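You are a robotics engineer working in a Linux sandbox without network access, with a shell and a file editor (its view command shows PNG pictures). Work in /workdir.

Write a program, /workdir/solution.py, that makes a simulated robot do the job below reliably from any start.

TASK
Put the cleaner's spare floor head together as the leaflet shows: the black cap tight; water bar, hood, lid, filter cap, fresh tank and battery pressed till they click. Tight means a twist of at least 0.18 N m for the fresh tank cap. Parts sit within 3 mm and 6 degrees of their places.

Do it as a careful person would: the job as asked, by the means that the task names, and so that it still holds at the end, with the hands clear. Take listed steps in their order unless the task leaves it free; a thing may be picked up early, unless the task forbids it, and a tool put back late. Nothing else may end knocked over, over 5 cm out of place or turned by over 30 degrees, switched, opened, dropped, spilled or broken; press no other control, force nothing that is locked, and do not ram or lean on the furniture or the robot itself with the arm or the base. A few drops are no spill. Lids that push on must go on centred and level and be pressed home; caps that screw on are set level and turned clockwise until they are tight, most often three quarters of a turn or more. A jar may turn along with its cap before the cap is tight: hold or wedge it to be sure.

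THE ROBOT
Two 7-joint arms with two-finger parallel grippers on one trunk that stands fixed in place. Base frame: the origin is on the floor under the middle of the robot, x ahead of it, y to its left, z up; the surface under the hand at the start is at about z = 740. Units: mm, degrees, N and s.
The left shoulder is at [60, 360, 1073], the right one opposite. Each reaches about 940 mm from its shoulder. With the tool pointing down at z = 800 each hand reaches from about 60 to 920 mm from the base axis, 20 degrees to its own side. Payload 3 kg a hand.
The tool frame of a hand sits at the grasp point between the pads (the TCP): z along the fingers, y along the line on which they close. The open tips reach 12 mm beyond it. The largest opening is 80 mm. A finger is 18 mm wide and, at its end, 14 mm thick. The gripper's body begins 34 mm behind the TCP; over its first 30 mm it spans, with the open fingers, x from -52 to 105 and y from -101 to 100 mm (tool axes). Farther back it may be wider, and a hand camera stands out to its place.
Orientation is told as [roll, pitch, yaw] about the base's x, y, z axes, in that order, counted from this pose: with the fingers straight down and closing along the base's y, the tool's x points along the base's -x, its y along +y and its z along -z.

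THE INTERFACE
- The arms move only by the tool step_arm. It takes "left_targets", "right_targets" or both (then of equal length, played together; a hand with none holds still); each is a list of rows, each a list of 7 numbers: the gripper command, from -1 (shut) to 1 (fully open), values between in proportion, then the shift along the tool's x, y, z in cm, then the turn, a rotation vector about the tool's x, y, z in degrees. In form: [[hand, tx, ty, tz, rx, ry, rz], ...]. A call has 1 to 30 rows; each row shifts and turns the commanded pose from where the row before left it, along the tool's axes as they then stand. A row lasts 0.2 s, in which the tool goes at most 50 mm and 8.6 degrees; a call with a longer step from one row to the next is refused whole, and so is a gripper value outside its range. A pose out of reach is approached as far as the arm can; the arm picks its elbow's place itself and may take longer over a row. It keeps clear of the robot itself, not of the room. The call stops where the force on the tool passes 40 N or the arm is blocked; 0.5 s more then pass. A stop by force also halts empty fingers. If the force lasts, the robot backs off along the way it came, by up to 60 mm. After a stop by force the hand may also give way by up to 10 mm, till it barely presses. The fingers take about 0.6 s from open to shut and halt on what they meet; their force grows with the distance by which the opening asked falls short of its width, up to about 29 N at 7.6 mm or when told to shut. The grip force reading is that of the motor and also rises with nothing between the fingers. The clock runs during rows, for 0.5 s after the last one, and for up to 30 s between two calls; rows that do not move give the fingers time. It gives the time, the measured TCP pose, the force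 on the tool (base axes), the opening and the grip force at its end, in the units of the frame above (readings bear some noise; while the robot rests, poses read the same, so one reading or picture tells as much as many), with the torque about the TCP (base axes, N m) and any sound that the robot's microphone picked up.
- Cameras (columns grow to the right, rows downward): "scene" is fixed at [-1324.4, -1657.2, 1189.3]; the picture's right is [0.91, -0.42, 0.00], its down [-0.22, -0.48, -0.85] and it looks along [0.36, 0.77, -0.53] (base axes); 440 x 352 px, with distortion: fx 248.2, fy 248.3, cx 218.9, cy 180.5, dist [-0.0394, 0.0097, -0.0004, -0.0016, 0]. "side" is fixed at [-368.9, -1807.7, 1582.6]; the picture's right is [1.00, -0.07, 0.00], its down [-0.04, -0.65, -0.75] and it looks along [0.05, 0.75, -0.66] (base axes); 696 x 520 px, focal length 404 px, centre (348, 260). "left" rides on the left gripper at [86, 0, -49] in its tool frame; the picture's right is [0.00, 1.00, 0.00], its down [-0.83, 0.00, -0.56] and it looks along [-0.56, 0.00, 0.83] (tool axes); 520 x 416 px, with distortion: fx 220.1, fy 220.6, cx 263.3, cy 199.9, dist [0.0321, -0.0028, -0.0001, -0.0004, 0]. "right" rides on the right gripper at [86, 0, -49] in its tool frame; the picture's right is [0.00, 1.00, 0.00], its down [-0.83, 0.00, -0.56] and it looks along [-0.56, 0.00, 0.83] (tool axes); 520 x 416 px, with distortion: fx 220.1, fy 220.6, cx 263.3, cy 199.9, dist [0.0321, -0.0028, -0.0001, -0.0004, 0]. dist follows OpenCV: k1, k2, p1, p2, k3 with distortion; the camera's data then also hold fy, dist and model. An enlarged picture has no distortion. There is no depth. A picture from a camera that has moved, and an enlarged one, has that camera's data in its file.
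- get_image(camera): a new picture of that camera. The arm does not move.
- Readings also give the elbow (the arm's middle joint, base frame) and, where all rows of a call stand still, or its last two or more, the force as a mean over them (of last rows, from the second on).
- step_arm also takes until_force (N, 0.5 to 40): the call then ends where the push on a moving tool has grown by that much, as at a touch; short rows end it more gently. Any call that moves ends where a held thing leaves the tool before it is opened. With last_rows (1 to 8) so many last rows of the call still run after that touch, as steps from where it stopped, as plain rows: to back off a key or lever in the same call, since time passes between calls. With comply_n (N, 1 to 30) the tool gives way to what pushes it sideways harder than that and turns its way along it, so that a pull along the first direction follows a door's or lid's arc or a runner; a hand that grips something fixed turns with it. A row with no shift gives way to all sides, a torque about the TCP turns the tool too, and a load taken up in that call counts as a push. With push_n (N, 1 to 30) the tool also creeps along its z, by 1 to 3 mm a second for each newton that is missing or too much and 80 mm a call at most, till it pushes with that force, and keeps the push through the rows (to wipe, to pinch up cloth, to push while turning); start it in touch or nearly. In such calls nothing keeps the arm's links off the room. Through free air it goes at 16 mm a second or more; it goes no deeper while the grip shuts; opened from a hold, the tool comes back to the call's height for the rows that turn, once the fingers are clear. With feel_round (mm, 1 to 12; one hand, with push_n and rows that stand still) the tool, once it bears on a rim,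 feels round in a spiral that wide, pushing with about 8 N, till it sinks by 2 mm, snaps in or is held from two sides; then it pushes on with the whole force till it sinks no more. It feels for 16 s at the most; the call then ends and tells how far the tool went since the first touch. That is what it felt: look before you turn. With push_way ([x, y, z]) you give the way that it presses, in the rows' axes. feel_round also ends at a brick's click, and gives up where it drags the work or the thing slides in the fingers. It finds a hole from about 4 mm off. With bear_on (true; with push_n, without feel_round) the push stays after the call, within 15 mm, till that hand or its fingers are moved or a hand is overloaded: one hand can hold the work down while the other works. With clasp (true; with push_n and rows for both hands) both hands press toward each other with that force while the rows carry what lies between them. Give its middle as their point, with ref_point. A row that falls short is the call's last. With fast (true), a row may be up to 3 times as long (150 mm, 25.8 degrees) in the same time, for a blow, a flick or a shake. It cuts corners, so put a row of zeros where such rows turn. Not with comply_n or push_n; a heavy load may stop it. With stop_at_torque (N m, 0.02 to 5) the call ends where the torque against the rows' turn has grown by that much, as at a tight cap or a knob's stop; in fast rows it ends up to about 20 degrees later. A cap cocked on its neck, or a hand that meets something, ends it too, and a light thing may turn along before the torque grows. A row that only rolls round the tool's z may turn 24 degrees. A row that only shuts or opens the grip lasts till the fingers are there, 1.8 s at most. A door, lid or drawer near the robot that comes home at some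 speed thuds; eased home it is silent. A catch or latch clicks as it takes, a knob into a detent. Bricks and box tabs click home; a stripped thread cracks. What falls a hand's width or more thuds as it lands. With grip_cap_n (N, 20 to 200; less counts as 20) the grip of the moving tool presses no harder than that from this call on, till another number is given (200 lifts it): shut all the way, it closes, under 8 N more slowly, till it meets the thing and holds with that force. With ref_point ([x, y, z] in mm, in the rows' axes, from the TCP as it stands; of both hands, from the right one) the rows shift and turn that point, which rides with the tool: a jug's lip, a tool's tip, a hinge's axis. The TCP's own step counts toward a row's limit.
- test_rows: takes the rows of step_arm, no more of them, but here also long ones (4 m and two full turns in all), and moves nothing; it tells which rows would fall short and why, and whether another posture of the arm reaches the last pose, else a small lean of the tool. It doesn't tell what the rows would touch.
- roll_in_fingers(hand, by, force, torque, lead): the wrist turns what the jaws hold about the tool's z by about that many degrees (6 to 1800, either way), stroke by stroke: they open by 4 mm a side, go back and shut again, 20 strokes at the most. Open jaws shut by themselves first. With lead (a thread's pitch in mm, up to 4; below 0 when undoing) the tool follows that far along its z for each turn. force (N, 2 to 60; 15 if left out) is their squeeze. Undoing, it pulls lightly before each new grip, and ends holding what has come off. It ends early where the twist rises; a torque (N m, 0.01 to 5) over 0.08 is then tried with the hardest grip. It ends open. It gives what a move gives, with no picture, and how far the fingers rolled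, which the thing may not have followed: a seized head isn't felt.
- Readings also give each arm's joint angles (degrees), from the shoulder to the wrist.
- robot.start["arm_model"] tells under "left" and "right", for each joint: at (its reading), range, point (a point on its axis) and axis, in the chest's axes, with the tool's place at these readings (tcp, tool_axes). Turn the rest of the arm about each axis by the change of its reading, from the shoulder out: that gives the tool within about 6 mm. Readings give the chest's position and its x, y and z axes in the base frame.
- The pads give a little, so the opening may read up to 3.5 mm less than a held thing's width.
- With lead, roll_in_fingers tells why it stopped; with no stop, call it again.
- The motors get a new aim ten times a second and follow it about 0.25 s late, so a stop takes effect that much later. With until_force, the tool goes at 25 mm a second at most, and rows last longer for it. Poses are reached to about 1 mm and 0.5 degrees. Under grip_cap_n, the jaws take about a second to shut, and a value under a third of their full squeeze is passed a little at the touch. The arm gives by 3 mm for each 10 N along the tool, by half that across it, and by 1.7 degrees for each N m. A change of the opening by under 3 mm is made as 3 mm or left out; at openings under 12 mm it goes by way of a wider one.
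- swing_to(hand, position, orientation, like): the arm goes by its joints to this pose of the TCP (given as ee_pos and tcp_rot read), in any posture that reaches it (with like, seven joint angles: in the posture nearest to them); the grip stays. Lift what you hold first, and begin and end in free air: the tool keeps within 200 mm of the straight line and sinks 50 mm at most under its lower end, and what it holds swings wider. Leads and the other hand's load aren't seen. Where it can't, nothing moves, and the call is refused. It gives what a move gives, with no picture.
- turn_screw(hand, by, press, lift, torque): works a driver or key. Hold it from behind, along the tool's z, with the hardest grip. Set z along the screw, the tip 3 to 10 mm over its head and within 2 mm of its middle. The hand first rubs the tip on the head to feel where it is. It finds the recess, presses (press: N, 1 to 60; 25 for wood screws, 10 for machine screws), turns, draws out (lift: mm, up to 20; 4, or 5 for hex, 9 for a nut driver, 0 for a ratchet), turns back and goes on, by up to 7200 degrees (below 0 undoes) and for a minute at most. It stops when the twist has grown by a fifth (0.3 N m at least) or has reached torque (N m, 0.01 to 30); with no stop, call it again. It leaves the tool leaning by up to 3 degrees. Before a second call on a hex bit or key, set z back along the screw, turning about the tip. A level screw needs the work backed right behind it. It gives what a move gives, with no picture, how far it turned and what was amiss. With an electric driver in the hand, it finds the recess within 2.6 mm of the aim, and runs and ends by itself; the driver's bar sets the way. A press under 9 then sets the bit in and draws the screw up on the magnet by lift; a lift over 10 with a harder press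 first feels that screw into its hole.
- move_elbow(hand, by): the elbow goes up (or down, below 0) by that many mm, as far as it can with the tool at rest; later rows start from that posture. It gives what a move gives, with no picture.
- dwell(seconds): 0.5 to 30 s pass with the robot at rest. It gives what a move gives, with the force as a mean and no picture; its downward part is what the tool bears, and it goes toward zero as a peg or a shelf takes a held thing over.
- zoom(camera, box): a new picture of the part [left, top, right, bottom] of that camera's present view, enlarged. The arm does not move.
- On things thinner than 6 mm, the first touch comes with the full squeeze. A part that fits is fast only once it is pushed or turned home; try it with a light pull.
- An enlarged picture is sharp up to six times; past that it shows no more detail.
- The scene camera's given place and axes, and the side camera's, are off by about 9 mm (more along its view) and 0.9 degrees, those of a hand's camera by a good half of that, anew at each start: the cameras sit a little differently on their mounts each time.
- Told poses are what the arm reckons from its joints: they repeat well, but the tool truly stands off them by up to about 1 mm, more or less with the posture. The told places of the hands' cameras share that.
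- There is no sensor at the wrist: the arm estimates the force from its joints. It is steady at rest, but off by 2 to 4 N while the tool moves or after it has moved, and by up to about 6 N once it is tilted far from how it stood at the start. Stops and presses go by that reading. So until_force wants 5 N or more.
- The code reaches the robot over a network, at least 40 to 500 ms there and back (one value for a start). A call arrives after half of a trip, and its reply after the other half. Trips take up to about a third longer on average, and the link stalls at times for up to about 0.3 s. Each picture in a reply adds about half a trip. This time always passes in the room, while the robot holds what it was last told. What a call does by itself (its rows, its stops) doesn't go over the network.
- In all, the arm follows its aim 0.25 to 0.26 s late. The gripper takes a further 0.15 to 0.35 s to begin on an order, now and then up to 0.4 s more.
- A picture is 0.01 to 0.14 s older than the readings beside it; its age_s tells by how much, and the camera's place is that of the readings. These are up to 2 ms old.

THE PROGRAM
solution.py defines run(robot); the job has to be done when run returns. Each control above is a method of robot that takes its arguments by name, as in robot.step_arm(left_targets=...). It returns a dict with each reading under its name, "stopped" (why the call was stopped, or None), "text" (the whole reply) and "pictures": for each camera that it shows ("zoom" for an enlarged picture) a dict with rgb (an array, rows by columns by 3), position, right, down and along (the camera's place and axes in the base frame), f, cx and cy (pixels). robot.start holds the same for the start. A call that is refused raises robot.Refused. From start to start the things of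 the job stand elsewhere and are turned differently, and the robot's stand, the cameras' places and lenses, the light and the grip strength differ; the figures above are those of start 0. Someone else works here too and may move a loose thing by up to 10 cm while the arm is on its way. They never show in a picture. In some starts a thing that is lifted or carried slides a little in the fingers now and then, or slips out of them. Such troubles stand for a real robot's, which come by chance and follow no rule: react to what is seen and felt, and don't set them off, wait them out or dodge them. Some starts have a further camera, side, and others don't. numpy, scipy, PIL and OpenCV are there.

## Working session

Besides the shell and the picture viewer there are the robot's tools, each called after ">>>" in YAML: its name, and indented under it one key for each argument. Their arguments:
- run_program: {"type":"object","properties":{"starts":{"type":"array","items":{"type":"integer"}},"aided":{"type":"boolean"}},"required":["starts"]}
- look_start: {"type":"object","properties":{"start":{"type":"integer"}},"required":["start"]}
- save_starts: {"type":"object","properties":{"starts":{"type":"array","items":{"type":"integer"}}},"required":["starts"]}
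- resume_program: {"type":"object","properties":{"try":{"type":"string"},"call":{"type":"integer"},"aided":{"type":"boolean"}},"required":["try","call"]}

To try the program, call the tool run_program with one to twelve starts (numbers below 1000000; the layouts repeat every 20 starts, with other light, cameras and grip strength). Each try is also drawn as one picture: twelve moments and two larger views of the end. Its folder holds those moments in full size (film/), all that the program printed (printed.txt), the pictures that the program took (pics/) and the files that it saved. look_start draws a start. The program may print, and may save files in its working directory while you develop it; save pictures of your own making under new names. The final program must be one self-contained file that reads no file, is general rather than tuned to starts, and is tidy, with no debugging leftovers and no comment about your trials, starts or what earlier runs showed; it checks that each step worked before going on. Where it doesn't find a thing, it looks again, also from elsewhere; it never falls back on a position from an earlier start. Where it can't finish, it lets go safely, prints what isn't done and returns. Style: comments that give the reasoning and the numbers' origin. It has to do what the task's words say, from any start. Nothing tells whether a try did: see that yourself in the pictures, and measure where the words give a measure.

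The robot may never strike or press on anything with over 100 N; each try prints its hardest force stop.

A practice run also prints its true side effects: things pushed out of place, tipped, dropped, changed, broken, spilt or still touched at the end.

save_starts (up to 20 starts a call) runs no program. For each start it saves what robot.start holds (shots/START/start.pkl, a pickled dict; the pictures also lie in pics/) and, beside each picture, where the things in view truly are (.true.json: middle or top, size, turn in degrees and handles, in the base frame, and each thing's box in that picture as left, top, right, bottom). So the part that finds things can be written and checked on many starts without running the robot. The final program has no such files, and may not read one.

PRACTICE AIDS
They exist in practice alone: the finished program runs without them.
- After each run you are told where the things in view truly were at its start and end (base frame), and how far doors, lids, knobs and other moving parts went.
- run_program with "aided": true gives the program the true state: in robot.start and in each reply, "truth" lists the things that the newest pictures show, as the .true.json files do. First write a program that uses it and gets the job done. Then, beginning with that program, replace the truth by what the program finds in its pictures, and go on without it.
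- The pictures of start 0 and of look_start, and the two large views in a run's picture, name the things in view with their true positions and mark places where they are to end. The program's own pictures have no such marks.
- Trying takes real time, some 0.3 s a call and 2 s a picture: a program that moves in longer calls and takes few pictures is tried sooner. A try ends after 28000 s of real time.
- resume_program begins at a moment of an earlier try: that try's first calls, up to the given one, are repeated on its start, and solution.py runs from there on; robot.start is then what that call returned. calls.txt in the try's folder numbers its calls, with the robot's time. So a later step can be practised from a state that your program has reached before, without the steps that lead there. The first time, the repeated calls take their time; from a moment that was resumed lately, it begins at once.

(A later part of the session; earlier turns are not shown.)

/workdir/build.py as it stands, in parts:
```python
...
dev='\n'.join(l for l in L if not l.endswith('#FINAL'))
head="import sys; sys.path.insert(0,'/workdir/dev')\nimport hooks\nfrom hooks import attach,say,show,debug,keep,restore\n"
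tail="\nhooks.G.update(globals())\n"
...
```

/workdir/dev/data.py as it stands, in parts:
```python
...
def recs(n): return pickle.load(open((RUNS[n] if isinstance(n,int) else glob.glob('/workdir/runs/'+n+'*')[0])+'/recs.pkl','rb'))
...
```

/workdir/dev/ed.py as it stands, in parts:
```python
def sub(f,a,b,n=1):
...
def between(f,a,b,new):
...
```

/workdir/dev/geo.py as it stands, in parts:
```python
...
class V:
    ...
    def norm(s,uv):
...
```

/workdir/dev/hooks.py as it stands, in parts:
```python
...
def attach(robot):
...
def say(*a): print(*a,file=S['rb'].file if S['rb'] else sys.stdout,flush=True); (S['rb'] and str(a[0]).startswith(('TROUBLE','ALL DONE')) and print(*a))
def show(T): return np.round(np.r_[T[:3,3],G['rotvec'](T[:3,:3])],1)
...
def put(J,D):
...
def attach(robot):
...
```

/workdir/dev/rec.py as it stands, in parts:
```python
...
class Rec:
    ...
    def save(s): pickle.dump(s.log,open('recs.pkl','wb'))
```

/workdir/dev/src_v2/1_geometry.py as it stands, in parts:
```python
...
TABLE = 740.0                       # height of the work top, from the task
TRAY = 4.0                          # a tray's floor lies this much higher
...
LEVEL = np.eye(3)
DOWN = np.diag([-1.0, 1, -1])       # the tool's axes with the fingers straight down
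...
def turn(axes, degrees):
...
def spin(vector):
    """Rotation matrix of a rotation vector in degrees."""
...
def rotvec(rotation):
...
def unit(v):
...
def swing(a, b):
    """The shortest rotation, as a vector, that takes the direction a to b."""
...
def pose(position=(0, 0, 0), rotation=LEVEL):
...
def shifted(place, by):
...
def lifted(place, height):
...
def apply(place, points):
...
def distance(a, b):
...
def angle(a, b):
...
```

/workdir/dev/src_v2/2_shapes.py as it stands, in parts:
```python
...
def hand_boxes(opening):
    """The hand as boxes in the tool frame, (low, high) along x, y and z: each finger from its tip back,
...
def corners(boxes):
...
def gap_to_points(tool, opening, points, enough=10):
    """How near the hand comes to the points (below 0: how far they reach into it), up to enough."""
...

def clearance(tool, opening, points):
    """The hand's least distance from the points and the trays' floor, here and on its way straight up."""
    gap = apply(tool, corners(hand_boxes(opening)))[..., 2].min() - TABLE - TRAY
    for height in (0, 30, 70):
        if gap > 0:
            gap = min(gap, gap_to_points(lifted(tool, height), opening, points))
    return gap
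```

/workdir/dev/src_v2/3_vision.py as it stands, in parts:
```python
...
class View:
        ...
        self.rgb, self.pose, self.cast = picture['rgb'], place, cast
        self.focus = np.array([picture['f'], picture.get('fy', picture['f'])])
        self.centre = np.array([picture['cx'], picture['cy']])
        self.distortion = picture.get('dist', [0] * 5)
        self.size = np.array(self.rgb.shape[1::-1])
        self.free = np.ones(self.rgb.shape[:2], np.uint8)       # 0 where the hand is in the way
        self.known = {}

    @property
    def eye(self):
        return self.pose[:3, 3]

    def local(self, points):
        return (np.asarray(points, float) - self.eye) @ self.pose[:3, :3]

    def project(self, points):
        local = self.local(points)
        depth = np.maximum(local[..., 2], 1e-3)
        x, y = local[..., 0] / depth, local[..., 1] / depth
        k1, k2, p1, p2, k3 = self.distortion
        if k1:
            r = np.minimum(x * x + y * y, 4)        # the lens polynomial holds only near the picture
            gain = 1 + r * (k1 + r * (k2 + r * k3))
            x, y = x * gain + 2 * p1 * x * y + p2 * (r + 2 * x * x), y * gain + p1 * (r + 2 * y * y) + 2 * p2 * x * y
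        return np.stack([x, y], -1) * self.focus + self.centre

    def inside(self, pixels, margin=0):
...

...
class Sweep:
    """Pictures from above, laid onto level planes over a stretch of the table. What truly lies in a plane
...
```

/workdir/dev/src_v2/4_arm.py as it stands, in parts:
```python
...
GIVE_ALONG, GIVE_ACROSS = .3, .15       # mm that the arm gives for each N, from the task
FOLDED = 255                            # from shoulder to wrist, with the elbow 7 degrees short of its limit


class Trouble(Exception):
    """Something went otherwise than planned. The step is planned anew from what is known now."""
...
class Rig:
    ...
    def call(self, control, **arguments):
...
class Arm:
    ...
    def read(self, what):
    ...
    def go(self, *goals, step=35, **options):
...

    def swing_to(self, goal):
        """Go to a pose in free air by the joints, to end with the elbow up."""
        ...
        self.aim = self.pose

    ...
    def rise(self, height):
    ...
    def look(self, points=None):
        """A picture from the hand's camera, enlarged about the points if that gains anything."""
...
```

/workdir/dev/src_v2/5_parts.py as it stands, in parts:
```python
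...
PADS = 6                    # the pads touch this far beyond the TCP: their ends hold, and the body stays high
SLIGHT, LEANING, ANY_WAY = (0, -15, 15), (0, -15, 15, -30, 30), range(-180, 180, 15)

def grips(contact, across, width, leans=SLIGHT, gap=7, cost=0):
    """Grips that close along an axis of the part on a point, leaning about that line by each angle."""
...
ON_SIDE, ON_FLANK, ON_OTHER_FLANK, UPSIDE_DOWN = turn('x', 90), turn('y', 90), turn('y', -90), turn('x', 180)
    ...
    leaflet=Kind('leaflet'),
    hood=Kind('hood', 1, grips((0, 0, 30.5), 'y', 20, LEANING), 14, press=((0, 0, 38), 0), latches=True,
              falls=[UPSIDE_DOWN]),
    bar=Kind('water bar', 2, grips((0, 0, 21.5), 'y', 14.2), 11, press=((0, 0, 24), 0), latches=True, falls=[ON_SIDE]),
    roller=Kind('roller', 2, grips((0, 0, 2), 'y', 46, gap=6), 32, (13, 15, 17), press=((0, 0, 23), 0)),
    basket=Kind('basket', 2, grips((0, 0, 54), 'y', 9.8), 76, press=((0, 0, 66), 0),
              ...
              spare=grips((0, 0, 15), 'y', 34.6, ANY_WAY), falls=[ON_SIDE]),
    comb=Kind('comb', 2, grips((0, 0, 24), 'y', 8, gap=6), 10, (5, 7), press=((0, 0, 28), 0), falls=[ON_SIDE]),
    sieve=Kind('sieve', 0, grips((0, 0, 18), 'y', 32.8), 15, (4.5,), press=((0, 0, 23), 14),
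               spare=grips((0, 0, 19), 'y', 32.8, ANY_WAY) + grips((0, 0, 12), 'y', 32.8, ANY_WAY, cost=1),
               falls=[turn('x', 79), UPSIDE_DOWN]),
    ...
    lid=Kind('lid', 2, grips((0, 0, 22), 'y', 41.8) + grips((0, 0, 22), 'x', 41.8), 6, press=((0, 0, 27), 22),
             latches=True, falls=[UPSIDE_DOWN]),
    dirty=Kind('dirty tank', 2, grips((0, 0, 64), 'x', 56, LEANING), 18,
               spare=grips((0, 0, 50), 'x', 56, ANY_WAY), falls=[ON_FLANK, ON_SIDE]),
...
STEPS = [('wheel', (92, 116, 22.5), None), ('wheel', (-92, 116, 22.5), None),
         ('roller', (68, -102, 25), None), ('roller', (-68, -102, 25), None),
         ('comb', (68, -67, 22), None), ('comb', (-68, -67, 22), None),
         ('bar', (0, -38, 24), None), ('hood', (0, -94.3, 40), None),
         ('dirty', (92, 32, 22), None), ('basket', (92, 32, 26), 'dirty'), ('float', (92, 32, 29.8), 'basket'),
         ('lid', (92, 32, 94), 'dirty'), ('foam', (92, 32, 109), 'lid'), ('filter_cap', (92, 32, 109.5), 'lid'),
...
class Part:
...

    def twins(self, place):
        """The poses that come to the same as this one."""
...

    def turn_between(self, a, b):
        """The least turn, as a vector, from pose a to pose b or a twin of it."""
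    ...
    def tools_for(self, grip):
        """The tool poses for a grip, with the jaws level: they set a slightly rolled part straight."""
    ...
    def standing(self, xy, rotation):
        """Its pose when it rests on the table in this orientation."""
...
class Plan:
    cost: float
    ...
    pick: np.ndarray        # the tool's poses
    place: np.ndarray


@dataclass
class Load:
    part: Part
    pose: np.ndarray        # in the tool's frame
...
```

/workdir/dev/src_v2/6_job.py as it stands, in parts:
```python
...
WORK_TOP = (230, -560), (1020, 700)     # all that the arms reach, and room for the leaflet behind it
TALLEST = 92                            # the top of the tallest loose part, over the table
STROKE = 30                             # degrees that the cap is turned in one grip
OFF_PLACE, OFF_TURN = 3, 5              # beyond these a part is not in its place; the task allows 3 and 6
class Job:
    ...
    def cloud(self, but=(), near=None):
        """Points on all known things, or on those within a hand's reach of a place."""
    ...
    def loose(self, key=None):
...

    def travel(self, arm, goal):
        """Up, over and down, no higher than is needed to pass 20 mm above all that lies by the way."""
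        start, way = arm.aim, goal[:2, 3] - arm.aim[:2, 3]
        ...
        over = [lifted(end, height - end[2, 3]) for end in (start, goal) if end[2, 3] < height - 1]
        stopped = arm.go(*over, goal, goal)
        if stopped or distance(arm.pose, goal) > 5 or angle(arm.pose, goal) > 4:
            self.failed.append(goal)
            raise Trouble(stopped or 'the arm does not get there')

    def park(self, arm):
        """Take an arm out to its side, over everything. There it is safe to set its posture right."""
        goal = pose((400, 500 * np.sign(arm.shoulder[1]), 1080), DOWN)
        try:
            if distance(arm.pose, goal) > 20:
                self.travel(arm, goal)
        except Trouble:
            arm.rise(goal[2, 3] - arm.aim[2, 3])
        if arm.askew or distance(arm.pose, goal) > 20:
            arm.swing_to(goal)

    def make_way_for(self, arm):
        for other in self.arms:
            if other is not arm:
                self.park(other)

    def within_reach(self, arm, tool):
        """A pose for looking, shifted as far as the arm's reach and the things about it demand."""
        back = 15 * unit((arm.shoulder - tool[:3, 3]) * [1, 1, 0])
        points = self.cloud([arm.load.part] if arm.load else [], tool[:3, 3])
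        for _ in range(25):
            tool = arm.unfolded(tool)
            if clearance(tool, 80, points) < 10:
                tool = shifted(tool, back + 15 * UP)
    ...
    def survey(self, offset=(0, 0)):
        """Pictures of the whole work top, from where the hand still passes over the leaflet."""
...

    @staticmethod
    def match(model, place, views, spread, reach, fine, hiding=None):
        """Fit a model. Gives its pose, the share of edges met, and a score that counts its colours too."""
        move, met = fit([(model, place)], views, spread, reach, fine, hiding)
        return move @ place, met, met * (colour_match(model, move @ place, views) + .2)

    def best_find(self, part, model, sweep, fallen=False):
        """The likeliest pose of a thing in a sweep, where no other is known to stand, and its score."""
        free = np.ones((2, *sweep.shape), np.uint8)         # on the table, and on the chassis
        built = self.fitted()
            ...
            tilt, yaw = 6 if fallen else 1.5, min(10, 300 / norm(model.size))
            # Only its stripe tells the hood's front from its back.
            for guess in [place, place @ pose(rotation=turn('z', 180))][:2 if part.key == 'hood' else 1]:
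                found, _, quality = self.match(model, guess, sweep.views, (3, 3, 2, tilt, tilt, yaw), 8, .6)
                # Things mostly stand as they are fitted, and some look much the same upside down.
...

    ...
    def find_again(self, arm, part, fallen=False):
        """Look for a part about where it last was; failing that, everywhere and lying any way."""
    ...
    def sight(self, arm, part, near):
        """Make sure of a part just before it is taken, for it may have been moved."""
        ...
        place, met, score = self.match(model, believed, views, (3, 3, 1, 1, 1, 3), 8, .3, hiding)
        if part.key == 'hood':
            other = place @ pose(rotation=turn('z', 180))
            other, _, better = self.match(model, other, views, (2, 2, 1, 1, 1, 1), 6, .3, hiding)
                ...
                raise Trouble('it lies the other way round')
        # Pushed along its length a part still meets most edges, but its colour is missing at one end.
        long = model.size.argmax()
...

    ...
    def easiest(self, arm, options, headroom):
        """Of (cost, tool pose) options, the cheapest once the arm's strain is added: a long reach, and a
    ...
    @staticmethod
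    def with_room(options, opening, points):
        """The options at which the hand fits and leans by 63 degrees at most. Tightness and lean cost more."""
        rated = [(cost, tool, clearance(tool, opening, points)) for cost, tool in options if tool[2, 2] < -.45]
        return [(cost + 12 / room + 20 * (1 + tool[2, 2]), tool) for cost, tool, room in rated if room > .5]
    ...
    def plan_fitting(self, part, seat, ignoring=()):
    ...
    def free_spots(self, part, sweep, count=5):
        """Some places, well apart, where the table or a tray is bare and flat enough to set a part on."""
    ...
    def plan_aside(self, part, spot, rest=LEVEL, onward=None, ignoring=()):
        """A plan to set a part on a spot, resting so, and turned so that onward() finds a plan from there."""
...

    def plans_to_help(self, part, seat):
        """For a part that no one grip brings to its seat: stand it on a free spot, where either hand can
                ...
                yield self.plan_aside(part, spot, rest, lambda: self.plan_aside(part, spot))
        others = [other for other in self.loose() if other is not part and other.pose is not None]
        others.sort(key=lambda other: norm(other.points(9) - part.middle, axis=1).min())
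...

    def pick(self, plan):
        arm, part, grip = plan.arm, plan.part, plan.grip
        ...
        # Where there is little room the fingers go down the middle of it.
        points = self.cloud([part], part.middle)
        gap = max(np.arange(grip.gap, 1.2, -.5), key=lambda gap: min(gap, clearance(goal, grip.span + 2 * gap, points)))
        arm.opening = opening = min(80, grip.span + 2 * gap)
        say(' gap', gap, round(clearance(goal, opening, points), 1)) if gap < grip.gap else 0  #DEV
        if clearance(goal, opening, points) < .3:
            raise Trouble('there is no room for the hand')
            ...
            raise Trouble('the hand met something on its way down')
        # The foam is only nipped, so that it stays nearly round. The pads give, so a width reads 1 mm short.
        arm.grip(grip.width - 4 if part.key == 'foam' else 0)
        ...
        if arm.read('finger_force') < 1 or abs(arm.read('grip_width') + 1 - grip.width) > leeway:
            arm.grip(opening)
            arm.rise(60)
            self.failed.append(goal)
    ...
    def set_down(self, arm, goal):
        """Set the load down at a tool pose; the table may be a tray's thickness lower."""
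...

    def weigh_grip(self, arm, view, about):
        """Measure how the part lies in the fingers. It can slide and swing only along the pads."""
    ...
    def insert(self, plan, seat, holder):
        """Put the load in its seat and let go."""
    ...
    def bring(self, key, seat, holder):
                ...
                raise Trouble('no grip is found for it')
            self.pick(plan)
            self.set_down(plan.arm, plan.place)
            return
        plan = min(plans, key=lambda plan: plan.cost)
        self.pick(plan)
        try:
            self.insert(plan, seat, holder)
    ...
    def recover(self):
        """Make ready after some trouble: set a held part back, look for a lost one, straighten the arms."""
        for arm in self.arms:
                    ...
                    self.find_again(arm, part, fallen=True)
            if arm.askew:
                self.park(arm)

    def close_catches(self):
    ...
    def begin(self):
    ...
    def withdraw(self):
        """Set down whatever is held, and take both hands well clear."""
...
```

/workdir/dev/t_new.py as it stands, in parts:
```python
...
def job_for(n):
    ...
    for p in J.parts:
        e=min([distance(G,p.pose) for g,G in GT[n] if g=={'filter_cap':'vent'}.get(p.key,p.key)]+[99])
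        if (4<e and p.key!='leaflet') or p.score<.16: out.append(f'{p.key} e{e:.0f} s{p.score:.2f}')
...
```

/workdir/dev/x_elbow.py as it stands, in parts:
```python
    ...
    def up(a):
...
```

```bash
cd /workdir && cat > dev/e.py <<'E'
from ed import *
# ---- shapes
between('S','def clearance(tool',None,'''def clearance(tool, opening, points, floor=TABLE + TRAY):
    """The hand's least distance from the points and the floor, here and on its way straight up."""
    gap = apply(tool, corners(hand_boxes(opening)))[..., 2].min() - floor
    for height in (0, 30, 70):
        if gap > 0:
            gap = min(gap, gap_to_points(lifted(tool, height), opening, points))
    return gap


def hands_pass(*hands):
    """Whether two hands, each a (pose, opening), stay 6 mm apart, also as either draws back from the other."""
    lattice = np.stack(np.meshgrid(*[np.linspace(0, 1, 7)] * 3), -1).reshape(-1, 1, 3)
    for (tool, opening), (other, its_opening) in (hands, hands[::-1]):
        low, high = hand_boxes(its_opening).transpose(2, 0, 1)
        points = apply(other, low + lattice * (high - low)).reshape(-1, 3)
        if any(gap_to_points(tool @ pose((0, 0, -back)), opening, points) < 6 for back in (0, 25, 50)):
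            return False
    return True


''')
# ---- arm
between('A','''    @property
    def askew''','''    def swing_to''','''    @property
    def twist(self):
        """How far the upper arm is turned about itself: the more, the farther the elbow hangs to one side."""
        return abs(self.read('joint angles')[2])

    def lift_elbow(self):
        """The elbow drifts aside on long ways. Left so, it swings right round and sinks towards the table."""
        if 22 < self.twist < ASKEW:
            self.rig.call('move_elbow', hand=self.name, by=300)

''')
sub('A','''short of its limit
''','''short of its limit
ASKEW = 80                              # twisted near a right angle, the arm can no longer be untwisted in place
''')
# ---- parts
sub('P','''latches=True, falls=[ON_SIDE]),
    roller''','''latches=True,
             spare=grips((78, 0, 17.3), 'z', 13.3, FROM_A_FACE), falls=[ON_SIDE]),
    roller''')
sub('P','''press=((0, 0, 28), 0), falls=[ON_SIDE]),''','''press=((0, 0, 28), 0),
              spare=grips((38, 3, 14), 'z', 28, FROM_A_FACE) + grips((38, -3, 14), 'z', 28, FROM_A_FACE)
              + grips((38, 0, 24), 'y', 8), falls=[ON_SIDE]),''')
sub('P','''             latches=True, falls=[UPSIDE_DOWN]),
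    dirty''','''             latches=True, spare=grips((0, 0, 11), 'x', 56, ANY_WAY), falls=[UPSIDE_DOWN]),
    dirty''')
sub('P','''SLIGHT, LEANING, ANY_WAY = (0, -15, 15), (0, -15, 15, -30, 30), range(-180, 180, 15)''','''SLIGHT, LEANING, FROM_A_FACE, ANY_WAY = (0, -15, 15), (0, -15, 15, -30, 30), (0, 180), range(-180, 180, 15)''')
sub('P','''    def twins(self, place):''','''    @property
    def floor(self):
        """How low the hand may go beside it: to a tray's floor, or lower if the part lies on the bare table."""
        return np.clip(self.points()[:, 2].min(), TABLE, TABLE + TRAY)

    def flips(self, place):
        """Its poses that fill the same box and that it can rest in. From afar these look alike."""
        middle = pose(self.model.middle)
        flips = [place @ middle @ pose(rotation=turn(axis, 180)) @ inv(middle) for axis in 'xyz']
        flips = [flip for flip in flips if flip[2, 2] > -.7 or any(rest is UPSIDE_DOWN for rest in self.kind.falls)]
        return [flip for flip in flips if norm(self.turn_between(place, flip)) > 90]

    def twins(self, place):''')
sub('P','''    place: np.ndarray


@dataclass
class Load''','''    place: np.ndarray
    onward: 'Plan' = None   # the other arm's share, if that takes the part over in the air


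@dataclass
class Load''')
# ---- job
sub('J','''STROKE = 30 ''','''MEETING = (450, 0, 1040)                # before the chest, where level hands still pass over the assembly
STROKE = 30 ''')
sub('J','''    def travel(self, arm, goal):
        """Up, over and down, no higher than is needed to pass 20 mm above all that lies by the way."""''','''    def cross(self, arm, goal):
        """Up, over and down, no higher than is needed to pass 20 mm above all that lies by the way.
        Tells whether the arm got there with its elbow up."""''')
between('J','''        stopped = arm.go(*over, goal, goal)''','''    def make_way_for''','''        stopped = arm.go(*over, goal, goal)
        if stopped:
            self.failed.append(goal)
            raise Trouble(stopped)
        arm.lift_elbow()
        return distance(arm.pose, goal) < 5 and angle(arm.pose, goal) < 4 and arm.twist < ASKEW

    def travel(self, arm, goal):
        """Go to a pose. If the arm gets into a twist on the way, set it right and go once more."""
        if not self.cross(arm, goal):
            say('TROUBLE twist', arm.read('joint angles').round(), show(goal))  #DEV
            self.park(arm, untwist=True)
            if not self.cross(arm, goal):
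                self.failed.append(goal)
                raise Trouble('the arm does not get there')

    def park(self, arm, untwist=False):
        """Take an arm out to its side, over everything. There it is safe to swing it into a good posture."""
        goal = pose((400, 500 * np.sign(arm.shoulder[1]), 1080), DOWN)
        try:
            there = distance(arm.pose, goal) < 20 or self.cross(arm, goal)
        except Trouble:
            there = False
            arm.rise(goal[2, 3] - arm.aim[2, 3])
        if untwist or not there:
            arm.swing_to(goal)

''')
sub('J','''            if arm.askew:
                self.park(arm)
''','')
sub('J','''set a held part back, look for a lost one, straighten the arms."""''','''set a held part back, or look for a lost one."""''')
sub('J','''            # Only its stripe tells the hood's front from its back.
            for guess in [place, place @ pose(rotation=turn('z', 180))][:2 if part.key == 'hood' else 1]:
''','''            # Only its stripe tells the hood's front from its back.
            for guess in [place, place @ pose(rotation=turn('z', 180))][:2 if part.key == 'hood' else 1]:
''')
between('J','''        if part.key == 'hood':
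            other = place''','''        # Pushed along its length''','''        if part.key == 'hood' or just_found or place[2, 2] < .7:
            flips = [self.match(model, flip, views, (3, 3, 1, 1, 1, 2), 8, .3, hiding) for flip in part.flips(place)]
            say(' flips', round(met, 2), round(score, 2), [(round(f[0][2, 2]), round(f[1], 2), round(f[2], 2)) for f in flips])  #DEV
            other, its_met, its_score = max(flips, key=lambda flip: flip[2], default=(None, 0, 0))
            if its_score > 1.1 * score and its_met > .36:
                part.pose = other
                raise Trouble('it lies the other way round')
''')
sub('J','''    def with_room(options, opening, points):''','''    def with_room(options, opening, points, floor=TABLE + TRAY):''')
sub('J','''clearance(tool, opening, points)) for cost, tool in options if''','''clearance(tool, opening, points, floor)) for cost, tool in options if''')
between('J','''    def plans_to_help''','''        others = [other for other in self.loose() if other is not part and''','''    def plan_hand_over(self, part, spot, rest=LEVEL):
        """A plan for both arms: one lifts a part as it lies, and the other takes it over and stands it on a spot."""
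        here, there = self.cloud([part], part.middle), self.cloud([part], spot)
        goals = [lifted(part.standing(spot, turn('z', yaw) @ rest), TRAY + 1) for yaw in range(0, 360, 30)]
        firsts, seconds = [], []
        for grip in (*part.kind.grips, *part.kind.spare):
            picks = self.with_room([(0, tool) for tool in part.tools_for(grip)], grip.width + 3, here, part.floor)
            places = self.with_room([(0, goal @ grip.tool) for goal in goals], grip.width + 6, there)
            if (picks or places) and gap_to_points(grip.tool, grip.width + 7, part.model.skin[::3]) > .5:
                for arm in self.arms:
                    firsts.append((*self.easiest(arm, picks, 90), arm, grip))
                    seconds += [(*best, arm, replace(grip, tool=twin @ grip.tool))
                                for best in [self.easiest(arm, places, 60)]
                                for twin in part.twins(np.eye(4))[::1 if part.kind.fold else 6]]
        pairs = [(a, b) for a in firsts for b in seconds if a[2] is not b[2] and np.isfinite(a[0] + b[0])]
        pairs.sort(key=lambda pair: pair[0][0] + pair[1][0])
        for (cost, pick, giver, first), (more, place, taker, second) in pairs:
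            if hands_pass((first.tool, first.width + 10), (second.tool, second.width + 14)):
                meeting = self.meeting(part, (giver, first), (taker, second))
                if meeting is not None:
                    onward = Plan(more, part, taker, second, meeting @ second.tool, place)
                    return Plan(cost + more, part, giver, first, pick, meeting @ first.tool, onward)
        return None

    def meeting(self, part, *holds):
        """The pose of a part in the air at which two arms, each with a grip, come at it from their own sides."""
        (giver, first), (_, second) = holds
        facing = spin(swing(first.tool[:3, 2] - second.tool[:3, 2], giver.shoulder * [0, -1, 0]))
        best = np.inf, None
        for roll in range(0, 360, 30):
            place = pose(MEETING, turn('y', roll) @ facing) @ pose(-part.model.middle)
            tools = [(arm, place @ grip.tool) for arm, grip in holds]
            if all(tool[0, 2] > -.1 and tool[2, 2] < .1 for _, tool in tools):      # neither backward nor upward
                cost = sum(self.easiest(arm, [(tool[2, 2], at)], 0)[0]
                           for arm, tool in tools for at in (tool, self.way_out(arm, tool)[-1]))
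                best = min(best, (cost, place), key=lambda option: option[0])
        return best[1]

    @staticmethod
    def way_out(arm, tool):
        """From a meeting: back until the fingers are clear, then aside until the hand is free to turn."""
        back = tool @ pose((0, 0, -60))
        return back, shifted(back, 130 * unit(arm.shoulder * [0, 1, 0]))

    def plans_to_help(self, part, seat):
        """For a part that no one grip brings to its seat: stand it on a free spot, where either hand can
        grip it anew; else lay it there so that it can be stood up; else turn it over from hand to hand;
        else move a neighbour out of the way; else draw it out of its corner with a slanted grip."""
        sweep = Sweep(self.survey(), *WORK_TOP)
        spots, lying = list(self.free_spots(part, sweep)), part.pose[:3, :3]
        for spot in spots:
            yield self.plan_aside(part, spot, LEVEL, lambda: self.plan_fitting(part, seat))
        for spot in spots[:3] if abs(lying[2, 2]) < .7 else ():
            yield self.plan_aside(part, spot, lying, lambda: self.plan_aside(part, spot))
        for spot in spots[:3] if lying[2, 2] < .7 else ():
            yield self.plan_hand_over(part, spot)
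''')
sub('J','''        points = self.cloud([part], part.middle)
        gap = max(np.arange(grip.gap, 1.2, -.5), key=lambda gap: min(gap, clearance(goal, grip.span + 2 * gap, points)))
        arm.opening = opening = min(80, grip.span + 2 * gap)
''','''        points = self.cloud([part], part.middle)
        gap = max(np.arange(grip.gap, 1.2, -.5),
                  key=lambda gap: min(gap, clearance(goal, grip.span + 2 * gap, points, -np.inf)))
        arm.opening = opening = min(80, grip.span + 2 * gap)
''')
sub('J','''        if clearance(goal, opening, points) < .3:''','''        if clearance(goal, opening, points, part.floor - 1) < .3:''')
between('J','''        # The foam is only nipped''','''            arm.grip(opening)
            arm.rise(60)''','''        if not self.close_on(arm, part, grip):
''')
sub('J','''    def pick(self, plan):''','''    @staticmethod
    def close_on(arm, part, grip):
        """Shut the jaws, and tell whether they hold something of the right width. The pads give, so a width
        reads 1 mm short. The foam is only nipped, so that it stays nearly round."""
        opening, leeway = (grip.width - 4, 12) if part.key == 'foam' else (0, 4)
        arm.grip(opening)
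        return arm.read('finger_force') > 1 and abs(arm.read('grip_width') + 1 - grip.width) < leeway

    def pick(self, plan):''')
sub('J','''    def weigh_grip(''','''    def hand_over(self, plan):
        """Pass the load to the other hand in the air."""
        giver, taker, grip = plan.arm, plan.onward.arm, plan.onward.grip
        load = giver.load
        self.travel(giver, plan.place)
        view = giver.look(apply(giver.pose @ load.pose, load.part.model.skin[::20]))
        with suppress(Trouble):         # against the room it may not show well, and is then as it was gripped
            self.weigh_grip(giver, view, giver.pose[:3, 3])
        held = giver.pose @ load.pose
        goal, taker.opening = held @ grip.tool, min(80, grip.width + 14)
        if not hands_pass((giver.pose, load.width + 10), (goal, taker.opening)):
            raise Trouble('it has slid so far that the other hand has no room')
        back, aside = self.way_out(taker, goal)
        self.travel(taker, aside)
        taker.go(back)
        taker.go(goal, step=5, until_force=8)
        leaving = taker
        if distance(taker.pose, goal) < 4 and self.close_on(taker, load.part, grip):
            place = plan.onward.place @ inv(grip.tool)
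            taker.load, giver.load, leaving = Load(load.part, inv(taker.pose) @ held, grip.width, place), None, giver
        leaving.grip(load.width + 10 if leaving is giver else grip.width + 14)
        leaving.go(*self.way_out(leaving, leaving.aim), step=15)
        self.park(leaving)
        if leaving is taker:
            raise Trouble('the other hand did not get hold of it')

    def weigh_grip(''')
sub('J','''            self.pick(plan)
            self.set_down(plan.arm, plan.place)
''','''            self.pick(plan)
            if plan.onward:
                self.hand_over(plan)
                plan = plan.onward
            self.set_down(plan.arm, plan.place)
''')
E
cd dev && python3 e.py && cd .. && tail -5 src/2_shapes.py | cat -A | cut -c1-80; head -3 src/3_vision.py; grep -n "askew" src/*.py; sed -n '/    def pick(self/,/def let_go/p' src/6_job.py | cut -c1-170
```

```text
        if any(gap_to_points(tool @ pose((0, 0, -back)), opening, points) < 6 fo
            return False$
    return True$
$
$
# ------------------------------------------------------------------------------------------------ vision

# A colour is (brightness, red over green, green over blue), all as logarithms, so that shade changes
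    def pick(self, plan):
        arm, part, grip = plan.arm, plan.part, plan.grip
        say(part.key, arm.name, 'cost', round(plan.cost, 1), 'pick', show(plan.pick @ pose(rotation=DOWN)), 'place', show(plan.place @ pose(rotation=DOWN)), 'room', round
        self.make_way_for(arm)
        views = self.sight(arm, part, plan.pick)
        goal = min(part.tools_for(grip), key=lambda tool: angle(tool, plan.pick), default=plan.pick)
        for other in self.loose():      # close neighbours are measured in the same picture
            if other is not part and other.pose is not None and clearance(goal, grip.span + 14, other.points(3)) < 4:
                hiding = self.cloud([other])
                place, met, _ = self.match(other.model, other.pose, views, (2, 2, 1, 1, 1, 2), 6, .3, hiding)
                say(' neighbour', other.key, show(inv(other.pose) @ place), round(met, 2))  #DEV
                other.pose = place if met > .4 else other.pose
        # Where there is little room the fingers go down the middle of it.
        points = self.cloud([part], part.middle)
        gap = max(np.arange(grip.gap, 1.2, -.5),
                  key=lambda gap: min(gap, clearance(goal, grip.span + 2 * gap, points, -np.inf)))
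        arm.opening = opening = min(80, grip.span + 2 * gap)
        say(' gap', gap, round(clearance(goal, opening, points), 1)) if gap < grip.gap else 0  #DEV
        if clearance(goal, opening, points, part.floor - 1) < .3:
            raise Trouble('there is no room for the hand')
        self.travel(arm, lifted(goal, 55))
        if arm.lower(goal) > 4:
            arm.rise(40)
            self.failed.append(goal)
            self.find_again(arm, part)
            if len(self.failed) > 1:
                self.find_all([other for other in self.loose() if other is not part])
            raise Trouble('the hand met something on its way down')
        if not self.close_on(arm, part, grip):
            arm.grip(opening)
            arm.rise(60)
            self.failed.append(goal)
            self.find_again(arm, part)
            raise Trouble('the jaws did not close on it')
        # The jaws centre and straighten the part; along the pads it stays where it was.
        offset = (inv(arm.pose) @ goal)[:3, 3] * [1, 0, 1]
        arm.load = Load(part, pose(offset) @ inv(grip.tool), grip.width, goal @ inv(grip.tool))
        arm.rise(30)

    def let_go(self, arm):
```

```bash
cd /workdir && cat > dev/x_flip.py <<'E'
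import traceback
LISTS={0:[('lid',UPSIDE_DOWN),('comb',ON_SIDE),('cap',UPSIDE_DOWN)],1:[('bar',ON_SIDE),('filter_cap',UPSIDE_DOWN),('sieve',UPSIDE_DOWN)],2:[('battery',UPSIDE_DOWN),('comb',turn('x',-90)),('lid',UPSIDE_DOWN)]}
def carry(J,plan):
    J.pick(plan)
    if plan.onward: J.hand_over(plan); plan=plan.onward
    J.set_down(plan.arm,plan.place); return plan.arm
def run(robot):
    import os,re
    n=int(re.findall(r'start(\d+)',os.getcwd())[-1])
    rb=attach(robot); rb.verbose=3; rb.out=lambda loud,*a:print(*a,file=rb.file,flush=True)
    J=Job(rb); J.begin()
    try:
      for key,rest in LISTS[n%3]:
        part=J.loose(key)[0]; J.failed=[]
        seat=pose(next(p for k,p,_ in STEPS if k==key))
        try:
            sweep=Sweep(J.survey(),*WORK_TOP); t=time.time()
            plan=next((p for s in J.free_spots(part,sweep) for p in [J.plan_hand_over(part,s,rest)] if p),None)
            print(key,'plan',bool(plan),round(time.time()-t,1))
            if not plan: continue
            arm=carry(J,plan); say('LAID',key,show(part.pose)); laid=part.pose
            J.find_again(arm,part,True); print(' laid',show(laid),'found',show(part.pose),'turn',part.turn_between(laid,part.pose).round())
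        except Trouble as t:
            print('laying',t); J.recover(); continue
        for k in range(6):
            try:
                J.recover()
                if part.pose[2,2]>.7:
                    part.just_found=True; J.make_way_for(arm); J.sight(arm,part,pose(part.middle,DOWN)); print(' upright after',k,show(part.pose)); break
                plan=next((p for p in J.plans_to_help(part,seat) if p),None)
                if not plan: print(' no plan'); break
                print('  ',plan.arm.name,round(plan.cost,1),bool(plan.onward)); arm=carry(J,plan)
            except Trouble as t: say('TROUBLE',key,t)
    except Exception: traceback.print_exc(file=sys.stdout)
    finally: rb.save()
    J.withdraw()
import time
E
python3 build.py dev - dev/x_flip.py && cat > dev/t_ho.py <<'E'
import sys; sys.path.insert(0,'/workdir/dev')
from t_new import *
import io,contextlib
n=101; J=job_for(n); D=hooks.load('036_start93/state_0.pkl'); hooks.put(J,D)
for key,rest in [('lid',UPSIDE_DOWN),('comb',ON_SIDE),('comb',turn('x',-90)),('cap',UPSIDE_DOWN),('bar',ON_SIDE),('filter_cap',UPSIDE_DOWN),('sieve',UPSIDE_DOWN),('battery',UPSIDE_DOWN),('battery',ON_SIDE),('fresh',ON_SIDE),('fresh',turn('x',-90)),('fresh',ON_FLANK),('basket',ON_FLANK),('wheel',turn('y',-68))]:
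    part=J.loose(key)[0]; keep=part.pose; out=[]
    for yaw in (0,70,200):
        part.pose=part.standing(np.array([480,520.]),turn('z',yaw)@rest); J.loose('hood')[0].pose=None; t=time.time()
        p=J.plan_hand_over(part,np.array([400,-480.]))
        out.append(f'{time.time()-t:.1f}s '+('none' if not p else f'{p.arm.name[0]} {p.cost:.1f} z{p.place[:3,2].round(1)} {p.onward.pick[:3,2].round(1)}'))
    print(key,rotvec(rest).round(),*out,sep=' | '); part.pose=keep
E
python3 dev/t_ho.py
```

```text
lid | [180.   0.   0.] | 3.2s l 2.4 z[ 0. -1.  0.] [-0.  1. -0.] | 3.2s l 2.4 z[ 0. -1.  0.] [-0.  1. -0.] | 3.1s l 2.4 z[ 0. -1.  0.] [-0.  1. -0.]
comb | [90.  0.  0.] | 2.0s l 13.2 z[ 0.  -0.7 -0.7] [ 0.   0.7 -0.7] | 2.2s l 13.2 z[ 0.  -0.7 -0.7] [ 0.   0.7 -0.7] | 2.1s l 13.2 z[ 0.  -0.7 -0.7] [ 0.   0.7 -0.7]
comb | [-90.   0.   0.] | 2.0s l 13.2 z[-0.  -0.7 -0.7] [-0.   0.7 -0.7] | 2.0s l 13.2 z[ 0.  -0.7 -0.7] [ 0.   0.7 -0.7] | 2.1s l 13.2 z[ 0.  -0.7 -0.7] [ 0.   0.7 -0.7]
cap | [180.   0.   0.] | 8.5s l 2.4 z[-0. -1. -0.] [-0.  1.  0.] | 8.3s l 2.4 z[-0. -1. -0.] [-0.  1.  0.] | 8.9s l 2.4 z[-0. -1. -0.] [-0.  1.  0.]
bar | [90.  0.  0.] | 1.7s l 12.8 z[ 0.2 -0.7 -0.7] [ 0.2  0.7 -0.7] | 1.6s l 12.9 z[ 0.2 -0.7 -0.7] [ 0.2  0.7 -0.7] | 1.4s l 12.8 z[ 0.2 -0.7 -0.7] [ 0.2  0.7 -0.7]
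filter_cap | [180.   0.   0.] | 9.3s l 2.4 z[-0. -1. -0.] [-0.  1.  0.] | 9.3s l 2.4 z[-0. -1. -0.] [-0.  1.  0.] | 9.8s l 2.4 z[-0. -1. -0.] [-0.  1.  0.]
sieve | [180.   0.   0.] | 8.5s l 3.6 z[-0. -1. -0.] [-0.  1.  0.] | 7.4s l 3.6 z[-0. -1. -0.] [-0.  1.  0.] | 7.6s l 3.6 z[-0. -1. -0.] [-0.  1.  0.]
battery | [180.   0.   0.] | 5.2s l 2.4 z[-0. -1. -0.] [-0.  1.  0.] | 5.0s l 2.4 z[ 0. -1.  0.] [-0.  1. -0.] | 5.8s l 2.4 z[ 0. -1.  0.] [-0.  1. -0.]
battery | [90.  0.  0.] | 8.1s none | 7.1s none | 7.5s none
fresh | [90.  0.  0.] | 4.6s none | 4.5s none | 4.7s none
fresh | [-90.   0.   0.] | 4.4s none | 4.6s none | 4.5s none
fresh | [ 0. 90.  0.] | 5.7s none | 5.7s none | 5.5s none
basket | [ 0. 90.  0.] | 10.4s none | 10.4s none | 8.0s none
wheel | [  0. -68.   0.] | 15.7s none | 12.8s none | 13.9s none
```

>>> run_program:
  starts: [93,94,92]
  aided: true

```text
start 93: the program ran to its end; ended at 395 s after 171 calls; force stops 0; side effects: none; picture: runs/039_start93/film.png
truly, at the start (base frame, mm): floor head chassis middle [445.0, -5.0, 778.0], turned -88.0 degrees; rear wheel middle [573.0, 327.0, 766.0], turned -90.0 degrees; short roller middle [331.0, 259.0, 767.0], turned -90.0 degrees; lint comb middle [469.0, 259.0, 758.0], turned -90.0 degrees; rear wheel middle [645.0, 272.0, 762.0], turned 162.0 degrees; short roller middle [408.0, 259.0, 767.0], turned -90.0 degrees; lint comb middle [511.0, 259.0, 758.0], turned -90.0 degrees; small dirty-water tank middle [550.0, -239.0, 783.0], turned -90.0 degrees; dirt basket middle [552.0, -417.0, 777.0], turned -90.0 degrees; red float middle [378.0, -311.0, 756.0], turned 107.0 degrees; foam filter middle [370.0, -231.0, 755.0], turned -90.0 degrees; inlet sieve middle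 [360.0, -361.0, 755.0], turned -90.0 degrees; water bar middle [314.0, -329.0, 757.0], turned -90.0 degrees; roller hood middle [452.0, 400.0, 763.0], turned 0.0 degrees; dirty tank lid middle [424.0, -417.0, 757.0], turned -90.0 degrees; filter cap middle [442.0, -233.0, 757.0], turned -90.0 degrees
truly, at the end (base frame, mm): floor head chassis middle [380.0, -3.0, 778.0], turned -90.0 degrees; rear wheel middle [573.0, 327.0, 766.0], turned -90.0 degrees; short roller middle [331.0, 259.0, 767.0], turned -90.0 degrees; lint comb middle [469.0, 259.0, 758.0], turned -90.0 degrees; rear wheel middle [645.0, 272.0, 762.0], turned 162.0 degrees; short roller middle [408.0, 259.0, 767.0], turned -90.0 degrees; lint comb middle [511.0, 259.0, 758.0], turned -90.0 degrees; small dirty-water tank middle [550.0, -239.0, 783.0], turned -90.0 degrees; dirt basket middle [552.0, -417.0, 777.0], turned -90.0 degrees; red float middle [378.0, -311.0, 756.0], turned 107.0 degrees; foam filter middle [370.0, -231.0, 755.0], turned -90.0 degrees; inlet sieve middle [360.0, -361.0, 755.0], turned -90.0 degrees; water bar middle [314.0, -329.0, 757.0], turned -90.0 degrees; roller hood middle [452.0, 400.0, 763.0], turned 0.0 degrees; dirty tank lid middle [608.0, 7.0, 753.0], turned 60.0 degrees; filter cap middle [442.0, -233.0, 757.0], turned -90.0 degrees
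lid plan True 3.1
 laid [ 608.1    7.6  767.  -155.9  -89.9   -0.3] found [ 607.6    5.9  767.5 -152.   -86.5   -5.6] turn [ 6. -1. -1.]
   left 3.4 True
 upright after 1 [607.8   7.6 740.1   0.3  -0.2  59.5]
comb plan True 1.5
laying it is not where it was
cap plan True 13.3
 laid [ 436.3 -411.1  771.1  -47.1 -173.6   -0.1] found [ 435.5 -410.6  741.4   -4.3    2.     1. ] turn [161. -69.  -0.]
 upright after 0 [ 437.4 -411.4  742.5   -4.7    1.9    1.6]

start 94: the program ran to its end; ended at 513 s after 235 calls; force stops 0; side effects: none; picture: runs/039_start94/film.png
truly, at the start (base frame, mm): floor head chassis middle [508.0, 157.0, 778.0], turned -96.0 degrees; rear wheel middle [623.0, 477.0, 766.0], turned -90.0 degrees; short roller middle [381.0, 409.0, 767.0], turned -90.0 degrees; lint comb middle [519.0, 409.0, 758.0], turned -90.0 degrees; rear wheel middle [623.0, 423.0, 766.0], turned -90.0 degrees; short roller middle [458.0, 409.0, 767.0], turned -90.0 degrees; lint comb middle [577.0, 429.0, 758.0], turned 87.0 degrees; small dirty-water tank middle [603.0, -85.0, 783.0], turned -91.0 degrees; dirt basket middle [603.0, -263.0, 777.0], turned -91.0 degrees; red float middle [409.0, -127.0, 756.0], turned -107.0 degrees; foam filter middle [423.0, -75.0, 755.0], turned -91.0 degrees; inlet sieve middle [411.0, -205.0, 755.0], turned -91.0 degrees; water bar middle [366.0, -172.0, 757.0], turned -91.0 degrees; roller hood middle [502.0, 550.0, 763.0], turned 0.0 degrees; dirty tank lid middle [475.0, -261.0, 757.0], turned -91.0 degrees; filter cap middle [495.0, -78.0, 757.0], turned -91.0 degrees
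truly, at the end (base frame, mm): floor head chassis middle [508.0, 157.0, 778.0], turned -96.0 degrees; rear wheel middle [623.0, 477.0, 766.0], turned -90.0 degrees; short roller middle [381.0, 409.0, 767.0], turned -90.0 degrees; lint comb middle [519.0, 409.0, 758.0], turned -90.0 degrees; rear wheel middle [623.0, 423.0, 766.0], turned -90.0 degrees; short roller middle [458.0, 409.0, 767.0], turned -90.0 degrees; lint comb middle [577.0, 429.0, 758.0], turned 87.0 degrees; small dirty-water tank middle [604.0, -84.0, 783.0], turned -91.0 degrees; dirt basket middle [603.0, -261.0, 777.0], turned -91.0 degrees; red float middle [410.0, -124.0, 756.0], turned -107.0 degrees; foam filter middle [424.0, -72.0, 755.0], turned -91.0 degrees; inlet sieve middle [498.0, -65.0, 755.0], turned -44.0 degrees; water bar middle [366.0, -170.0, 757.0], turned -91.0 degrees; roller hood middle [502.0, 550.0, 763.0], turned 0.0 degrees; dirty tank lid middle [475.0, -259.0, 757.0], turned -91.0 degrees; filter cap middle [648.0, 118.0, 754.0], turned -51.0 degrees
bar plan False 0.3
filter_cap plan True 13.4
 laid [371.4 106.  766.8   0.1 179.8  -0.2] found [ 371.1  106.   769.3   80.1 -157.5    2.4] turn [-3.  2. -0.]
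   right 3.8 True
 upright after 1 [648.  117.7 740.3  -0.   -0.2 -90.4]
sieve plan True 11.6
 laid [ 497.1  -69.7  769.    89.7 -155.7    0. ] found [498.1 -63.2 743.4   3.1  -2.   -0.3] turn [-144.  101.    0.]
TROUBLE sieve it is not where it was
   right 5.6 True
TROUBLE sieve it is not where it was
 no plan

start 92: the program ran to its end; ended at 270 s after 129 calls; force stops 0; side effects: none; picture: runs/039_start92/film.png
truly, at the start (base frame, mm): floor head chassis middle [413.0, 156.0, 778.0], turned -93.0 degrees; rear wheel middle [573.0, 477.0, 766.0], turned -90.0 degrees; short roller middle [331.0, 409.0, 767.0], turned -90.0 degrees; lint comb middle [469.0, 409.0, 758.0], turned -90.0 degrees; rear wheel middle [573.0, 423.0, 766.0], turned -90.0 degrees; short roller middle [408.0, 409.0, 767.0], turned -90.0 degrees; lint comb middle [511.0, 409.0, 758.0], turned -90.0 degrees; small dirty-water tank middle [535.0, -75.0, 783.0], turned -87.0 degrees; dirt basket middle [545.0, -253.0, 777.0], turned -87.0 degrees; red float middle [358.0, -142.0, 756.0], turned -87.0 degrees; foam filter middle [354.0, -76.0, 755.0], turned -87.0 degrees; inlet sieve middle [351.0, -207.0, 755.0], turned -87.0 degrees; water bar middle [303.0, -177.0, 757.0], turned -87.0 degrees; roller hood middle [452.0, 550.0, 763.0], turned 0.0 degrees; dirty tank lid middle [417.0, -259.0, 757.0], turned -87.0 degrees; filter cap middle [426.0, -75.0, 757.0], turned -87.0 degrees
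truly, at the end (base frame, mm): floor head chassis middle [413.0, 156.0, 778.0], turned -93.0 degrees; rear wheel middle [573.0, 477.0, 766.0], turned -90.0 degrees; short roller middle [331.0, 409.0, 767.0], turned -90.0 degrees; lint comb middle [469.0, 409.0, 758.0], turned -90.0 degrees; rear wheel middle [573.0, 423.0, 766.0], turned -90.0 degrees; short roller middle [408.0, 409.0, 767.0], turned -90.0 degrees; lint comb middle [511.0, 409.0, 758.0], turned -90.0 degrees; small dirty-water tank middle [535.0, -75.0, 783.0], turned -87.0 degrees; dirt basket middle [545.0, -253.0, 777.0], turned -87.0 degrees; red float middle [358.0, -142.0, 756.0], turned -87.0 degrees; foam filter middle [354.0, -76.0, 755.0], turned -87.0 degrees; inlet sieve middle [351.0, -207.0, 755.0], turned -87.0 degrees; water bar middle [303.0, -177.0, 757.0], turned -87.0 degrees; roller hood middle [452.0, 550.0, 763.0], turned 0.0 degrees; dirty tank lid middle [417.0, -259.0, 757.0], turned -87.0 degrees; filter cap middle [426.0, -75.0, 757.0], turned -87.0 degrees
battery plan True 5.1
 laid [ 563.2  160.8  787.8  -46.1 -173.9   -0.1] found [ 561.8  159.1  787.6 -172.4   46.     1.5] turn [ 2.  0. -0.]
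   left 2.4 True
 upright after 1 [ 428.5 -169.6  743.5    0.2   -0.4  -60. ]
comb plan False 0.3
lid plan False 0.5
```

```bash
cd /workdir; grep -n -v "^   #" runs/039_start93/moves.txt | cut -c1-170 | head -50; grep -n "STOP\|heard" runs/039_start9[34]/moves.txt | sed -E "s/, /,/g" | cut -c1-210; sed -n 1,20p dev/ov.py
```

```text
5:mount left [ 2.8 -1.3 -9.6 -0.1 -0.   0.1] 0.9
13:mount right [-4.1 -0.3  0.9 -0.5 -0.6  0.8] 0.77
15:found chassis:0.34 leaflet:0.31 hood:0.45 bar:0.59 roller:0.49 roller:0.48 basket:0.34 float:0.50 foam:0.53 comb:0.25 comb:0.25 sieve:0.37 filter_cap:0.37 fresh:0.27 b
24:lid right cost 2.9 pick [ 423.7 -416.8  771.6   -0.2    0.2   88.6] place [ 450.   -14.5 1040.    80.9   46.7  -46.7] room 10 10
26: seen [-0.5 -0.5  0.9 -0.8  0.1  1.5] 0.63 0.67 [0.88 0.87]
32: held [-0.6  0.   0.1  0.  -0.4  0.2] 0.63 wide [-0.6  0.1 -0.4] 0.63
44:LAID lid [ 608.1    7.6  767.  -155.9  -89.9   -0.3]
48: again lid 0.49 [ 607.6    5.9  767.5 -152.   -86.5   -5.6]
57:lid left cost 3.4 pick [608.    6.9 762.5   0.7   2.5 -30.8] place [ 450.     8.5 1040.   -80.9   46.7   46.7] room 6.2 10
60: flips 0.49 0.54 [(1, np.float64(0.28), np.float64(0.31)), (1, np.float64(0.28), np.float64(0.32))]
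61: seen [ 0.3 -0.9  0.9 -1.4  0.2 -0.4] 0.49 0.54 [0.84 0.88]
67: held [-1.9  0.   6.6 -0.2  0.9  0.1] 0.61 wide [-3.   7.7  0.2] 0.59
80: flips 0.6 0.61 [(-1, np.float64(0.31), np.float64(0.3)), (-1, np.float64(0.31), np.float64(0.29))]
81: seen [ 0.4 -0.1 -0.4 -0.  -0.3 -0.4] 0.6 0.61 [0.9  0.87]
91:comb left cost 15.1 pick [467.1 215.2 772.3   0.2   0.2 -90.5] place [ 488.    11.3 1051.3  -45.     0.     0. ] room 1.3 10
95: seen [ 5.6 -1.5  0.2 -0.3  0.2  0.3] 0.68 0.67 [0.8  0.81]
102: again comb 0.31 [510.1 260.9 742.1  -0.3  -0.2  89.4]
112:cap left cost 2.4 pick [572.8 213.9 767.6   0.4   0.5 -75.3] place [ 450.    10.  1040.   -87.8  -23.5  -23.5] room 10 10
115: seen [ 0.6  0.8  0.3 -1.3 -0.5 -0.3] 0.73 0.61 [0.47 0.65]
121: held [-0.2 -0.1  0.4 -0.3 -0.8 -0. ] 0.65 wide [-0.3  0.5 -1.2] 0.66
133:LAID cap [ 436.3 -411.1  771.1  -47.1 -173.6   -0.1]
137: again cap 0.27 [ 435.5 -410.6  741.4   -4.3    2.     1. ]
139: flips 0.57 0.34 []
140: seen [ 1.9 -0.9  1.1 -0.4 -0.1  0.5] 0.57 0.34 [0.42 0.56]
runs/039_start93/moves.txt:130:   #160 376s step r [436.0,-410.8,767.6] [0.0,-0.1,59.7] F[0.2,-1.0,0.8] T[0.1,0.09,0.02] w41.0 g30.4 {'until_force': 8} STOP stopped in row 8 (right hand): the force on the tool 
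runs/039_start94/moves.txt:123:   #151 338s step l [496.3,-68.0,762.9] [0.1,-15.0,-30.1] F[-1.3,0.0,0.1] T[0.13,-0.07,-0.24] w31.3 g43.2 {'until_force': 8} STOP stopped in row 8 (left hand): the force on the to
import sys,glob,cv2; sys.path.insert(0,'/workdir/dev')
from vw import montage
d=glob.glob('/workdir/runs/'+sys.argv[1]+'*')[0]; F=sorted(glob.glob(d+'/**/ov_*.jpg',recursive=True)); N=len(F)
montage([cv2.imread(F[i]) for i in eval(sys.argv[2])],int(sys.argv[3]) if len(sys.argv)>3 else 3,'/workdir/dev/t.png',float(sys.argv[4]) if len(sys.argv)>4 else 1)
```

```bash
cd /workdir && python3 - <<'E'
import pickle,numpy as np,cv2
ims=[]
for run in ('039_start93','039_start94','039_start92'):
    for r in pickle.load(open(f'runs/{run}/recs.pkl','rb')):
        for f in r.get('fits',[]):
            if f[0].startswith(('pick','hover')) and any(k in f[0] for k in('cap','sieve','lid','comb','battery')):
                im=(255*(r['pic']['rgb'][:,:,::-1]/255.)**.6).astype(np.uint8).copy()
                cv2.putText(im,f"{run[-2:]} #{r['call']} {f[0]}",(3,24),0,.8,(0,0,255),2); ims.append(cv2.resize(im,(260,208),interpolation=cv2.INTER_AREA))
while len(ims)%6: ims.append(ims[0]*0)
cv2.imwrite('dev/t.png',np.vstack([np.hstack(ims[i:i+6]) for i in range(0,len(ims),6)])); print(len(ims))
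E
```

```text
24
```

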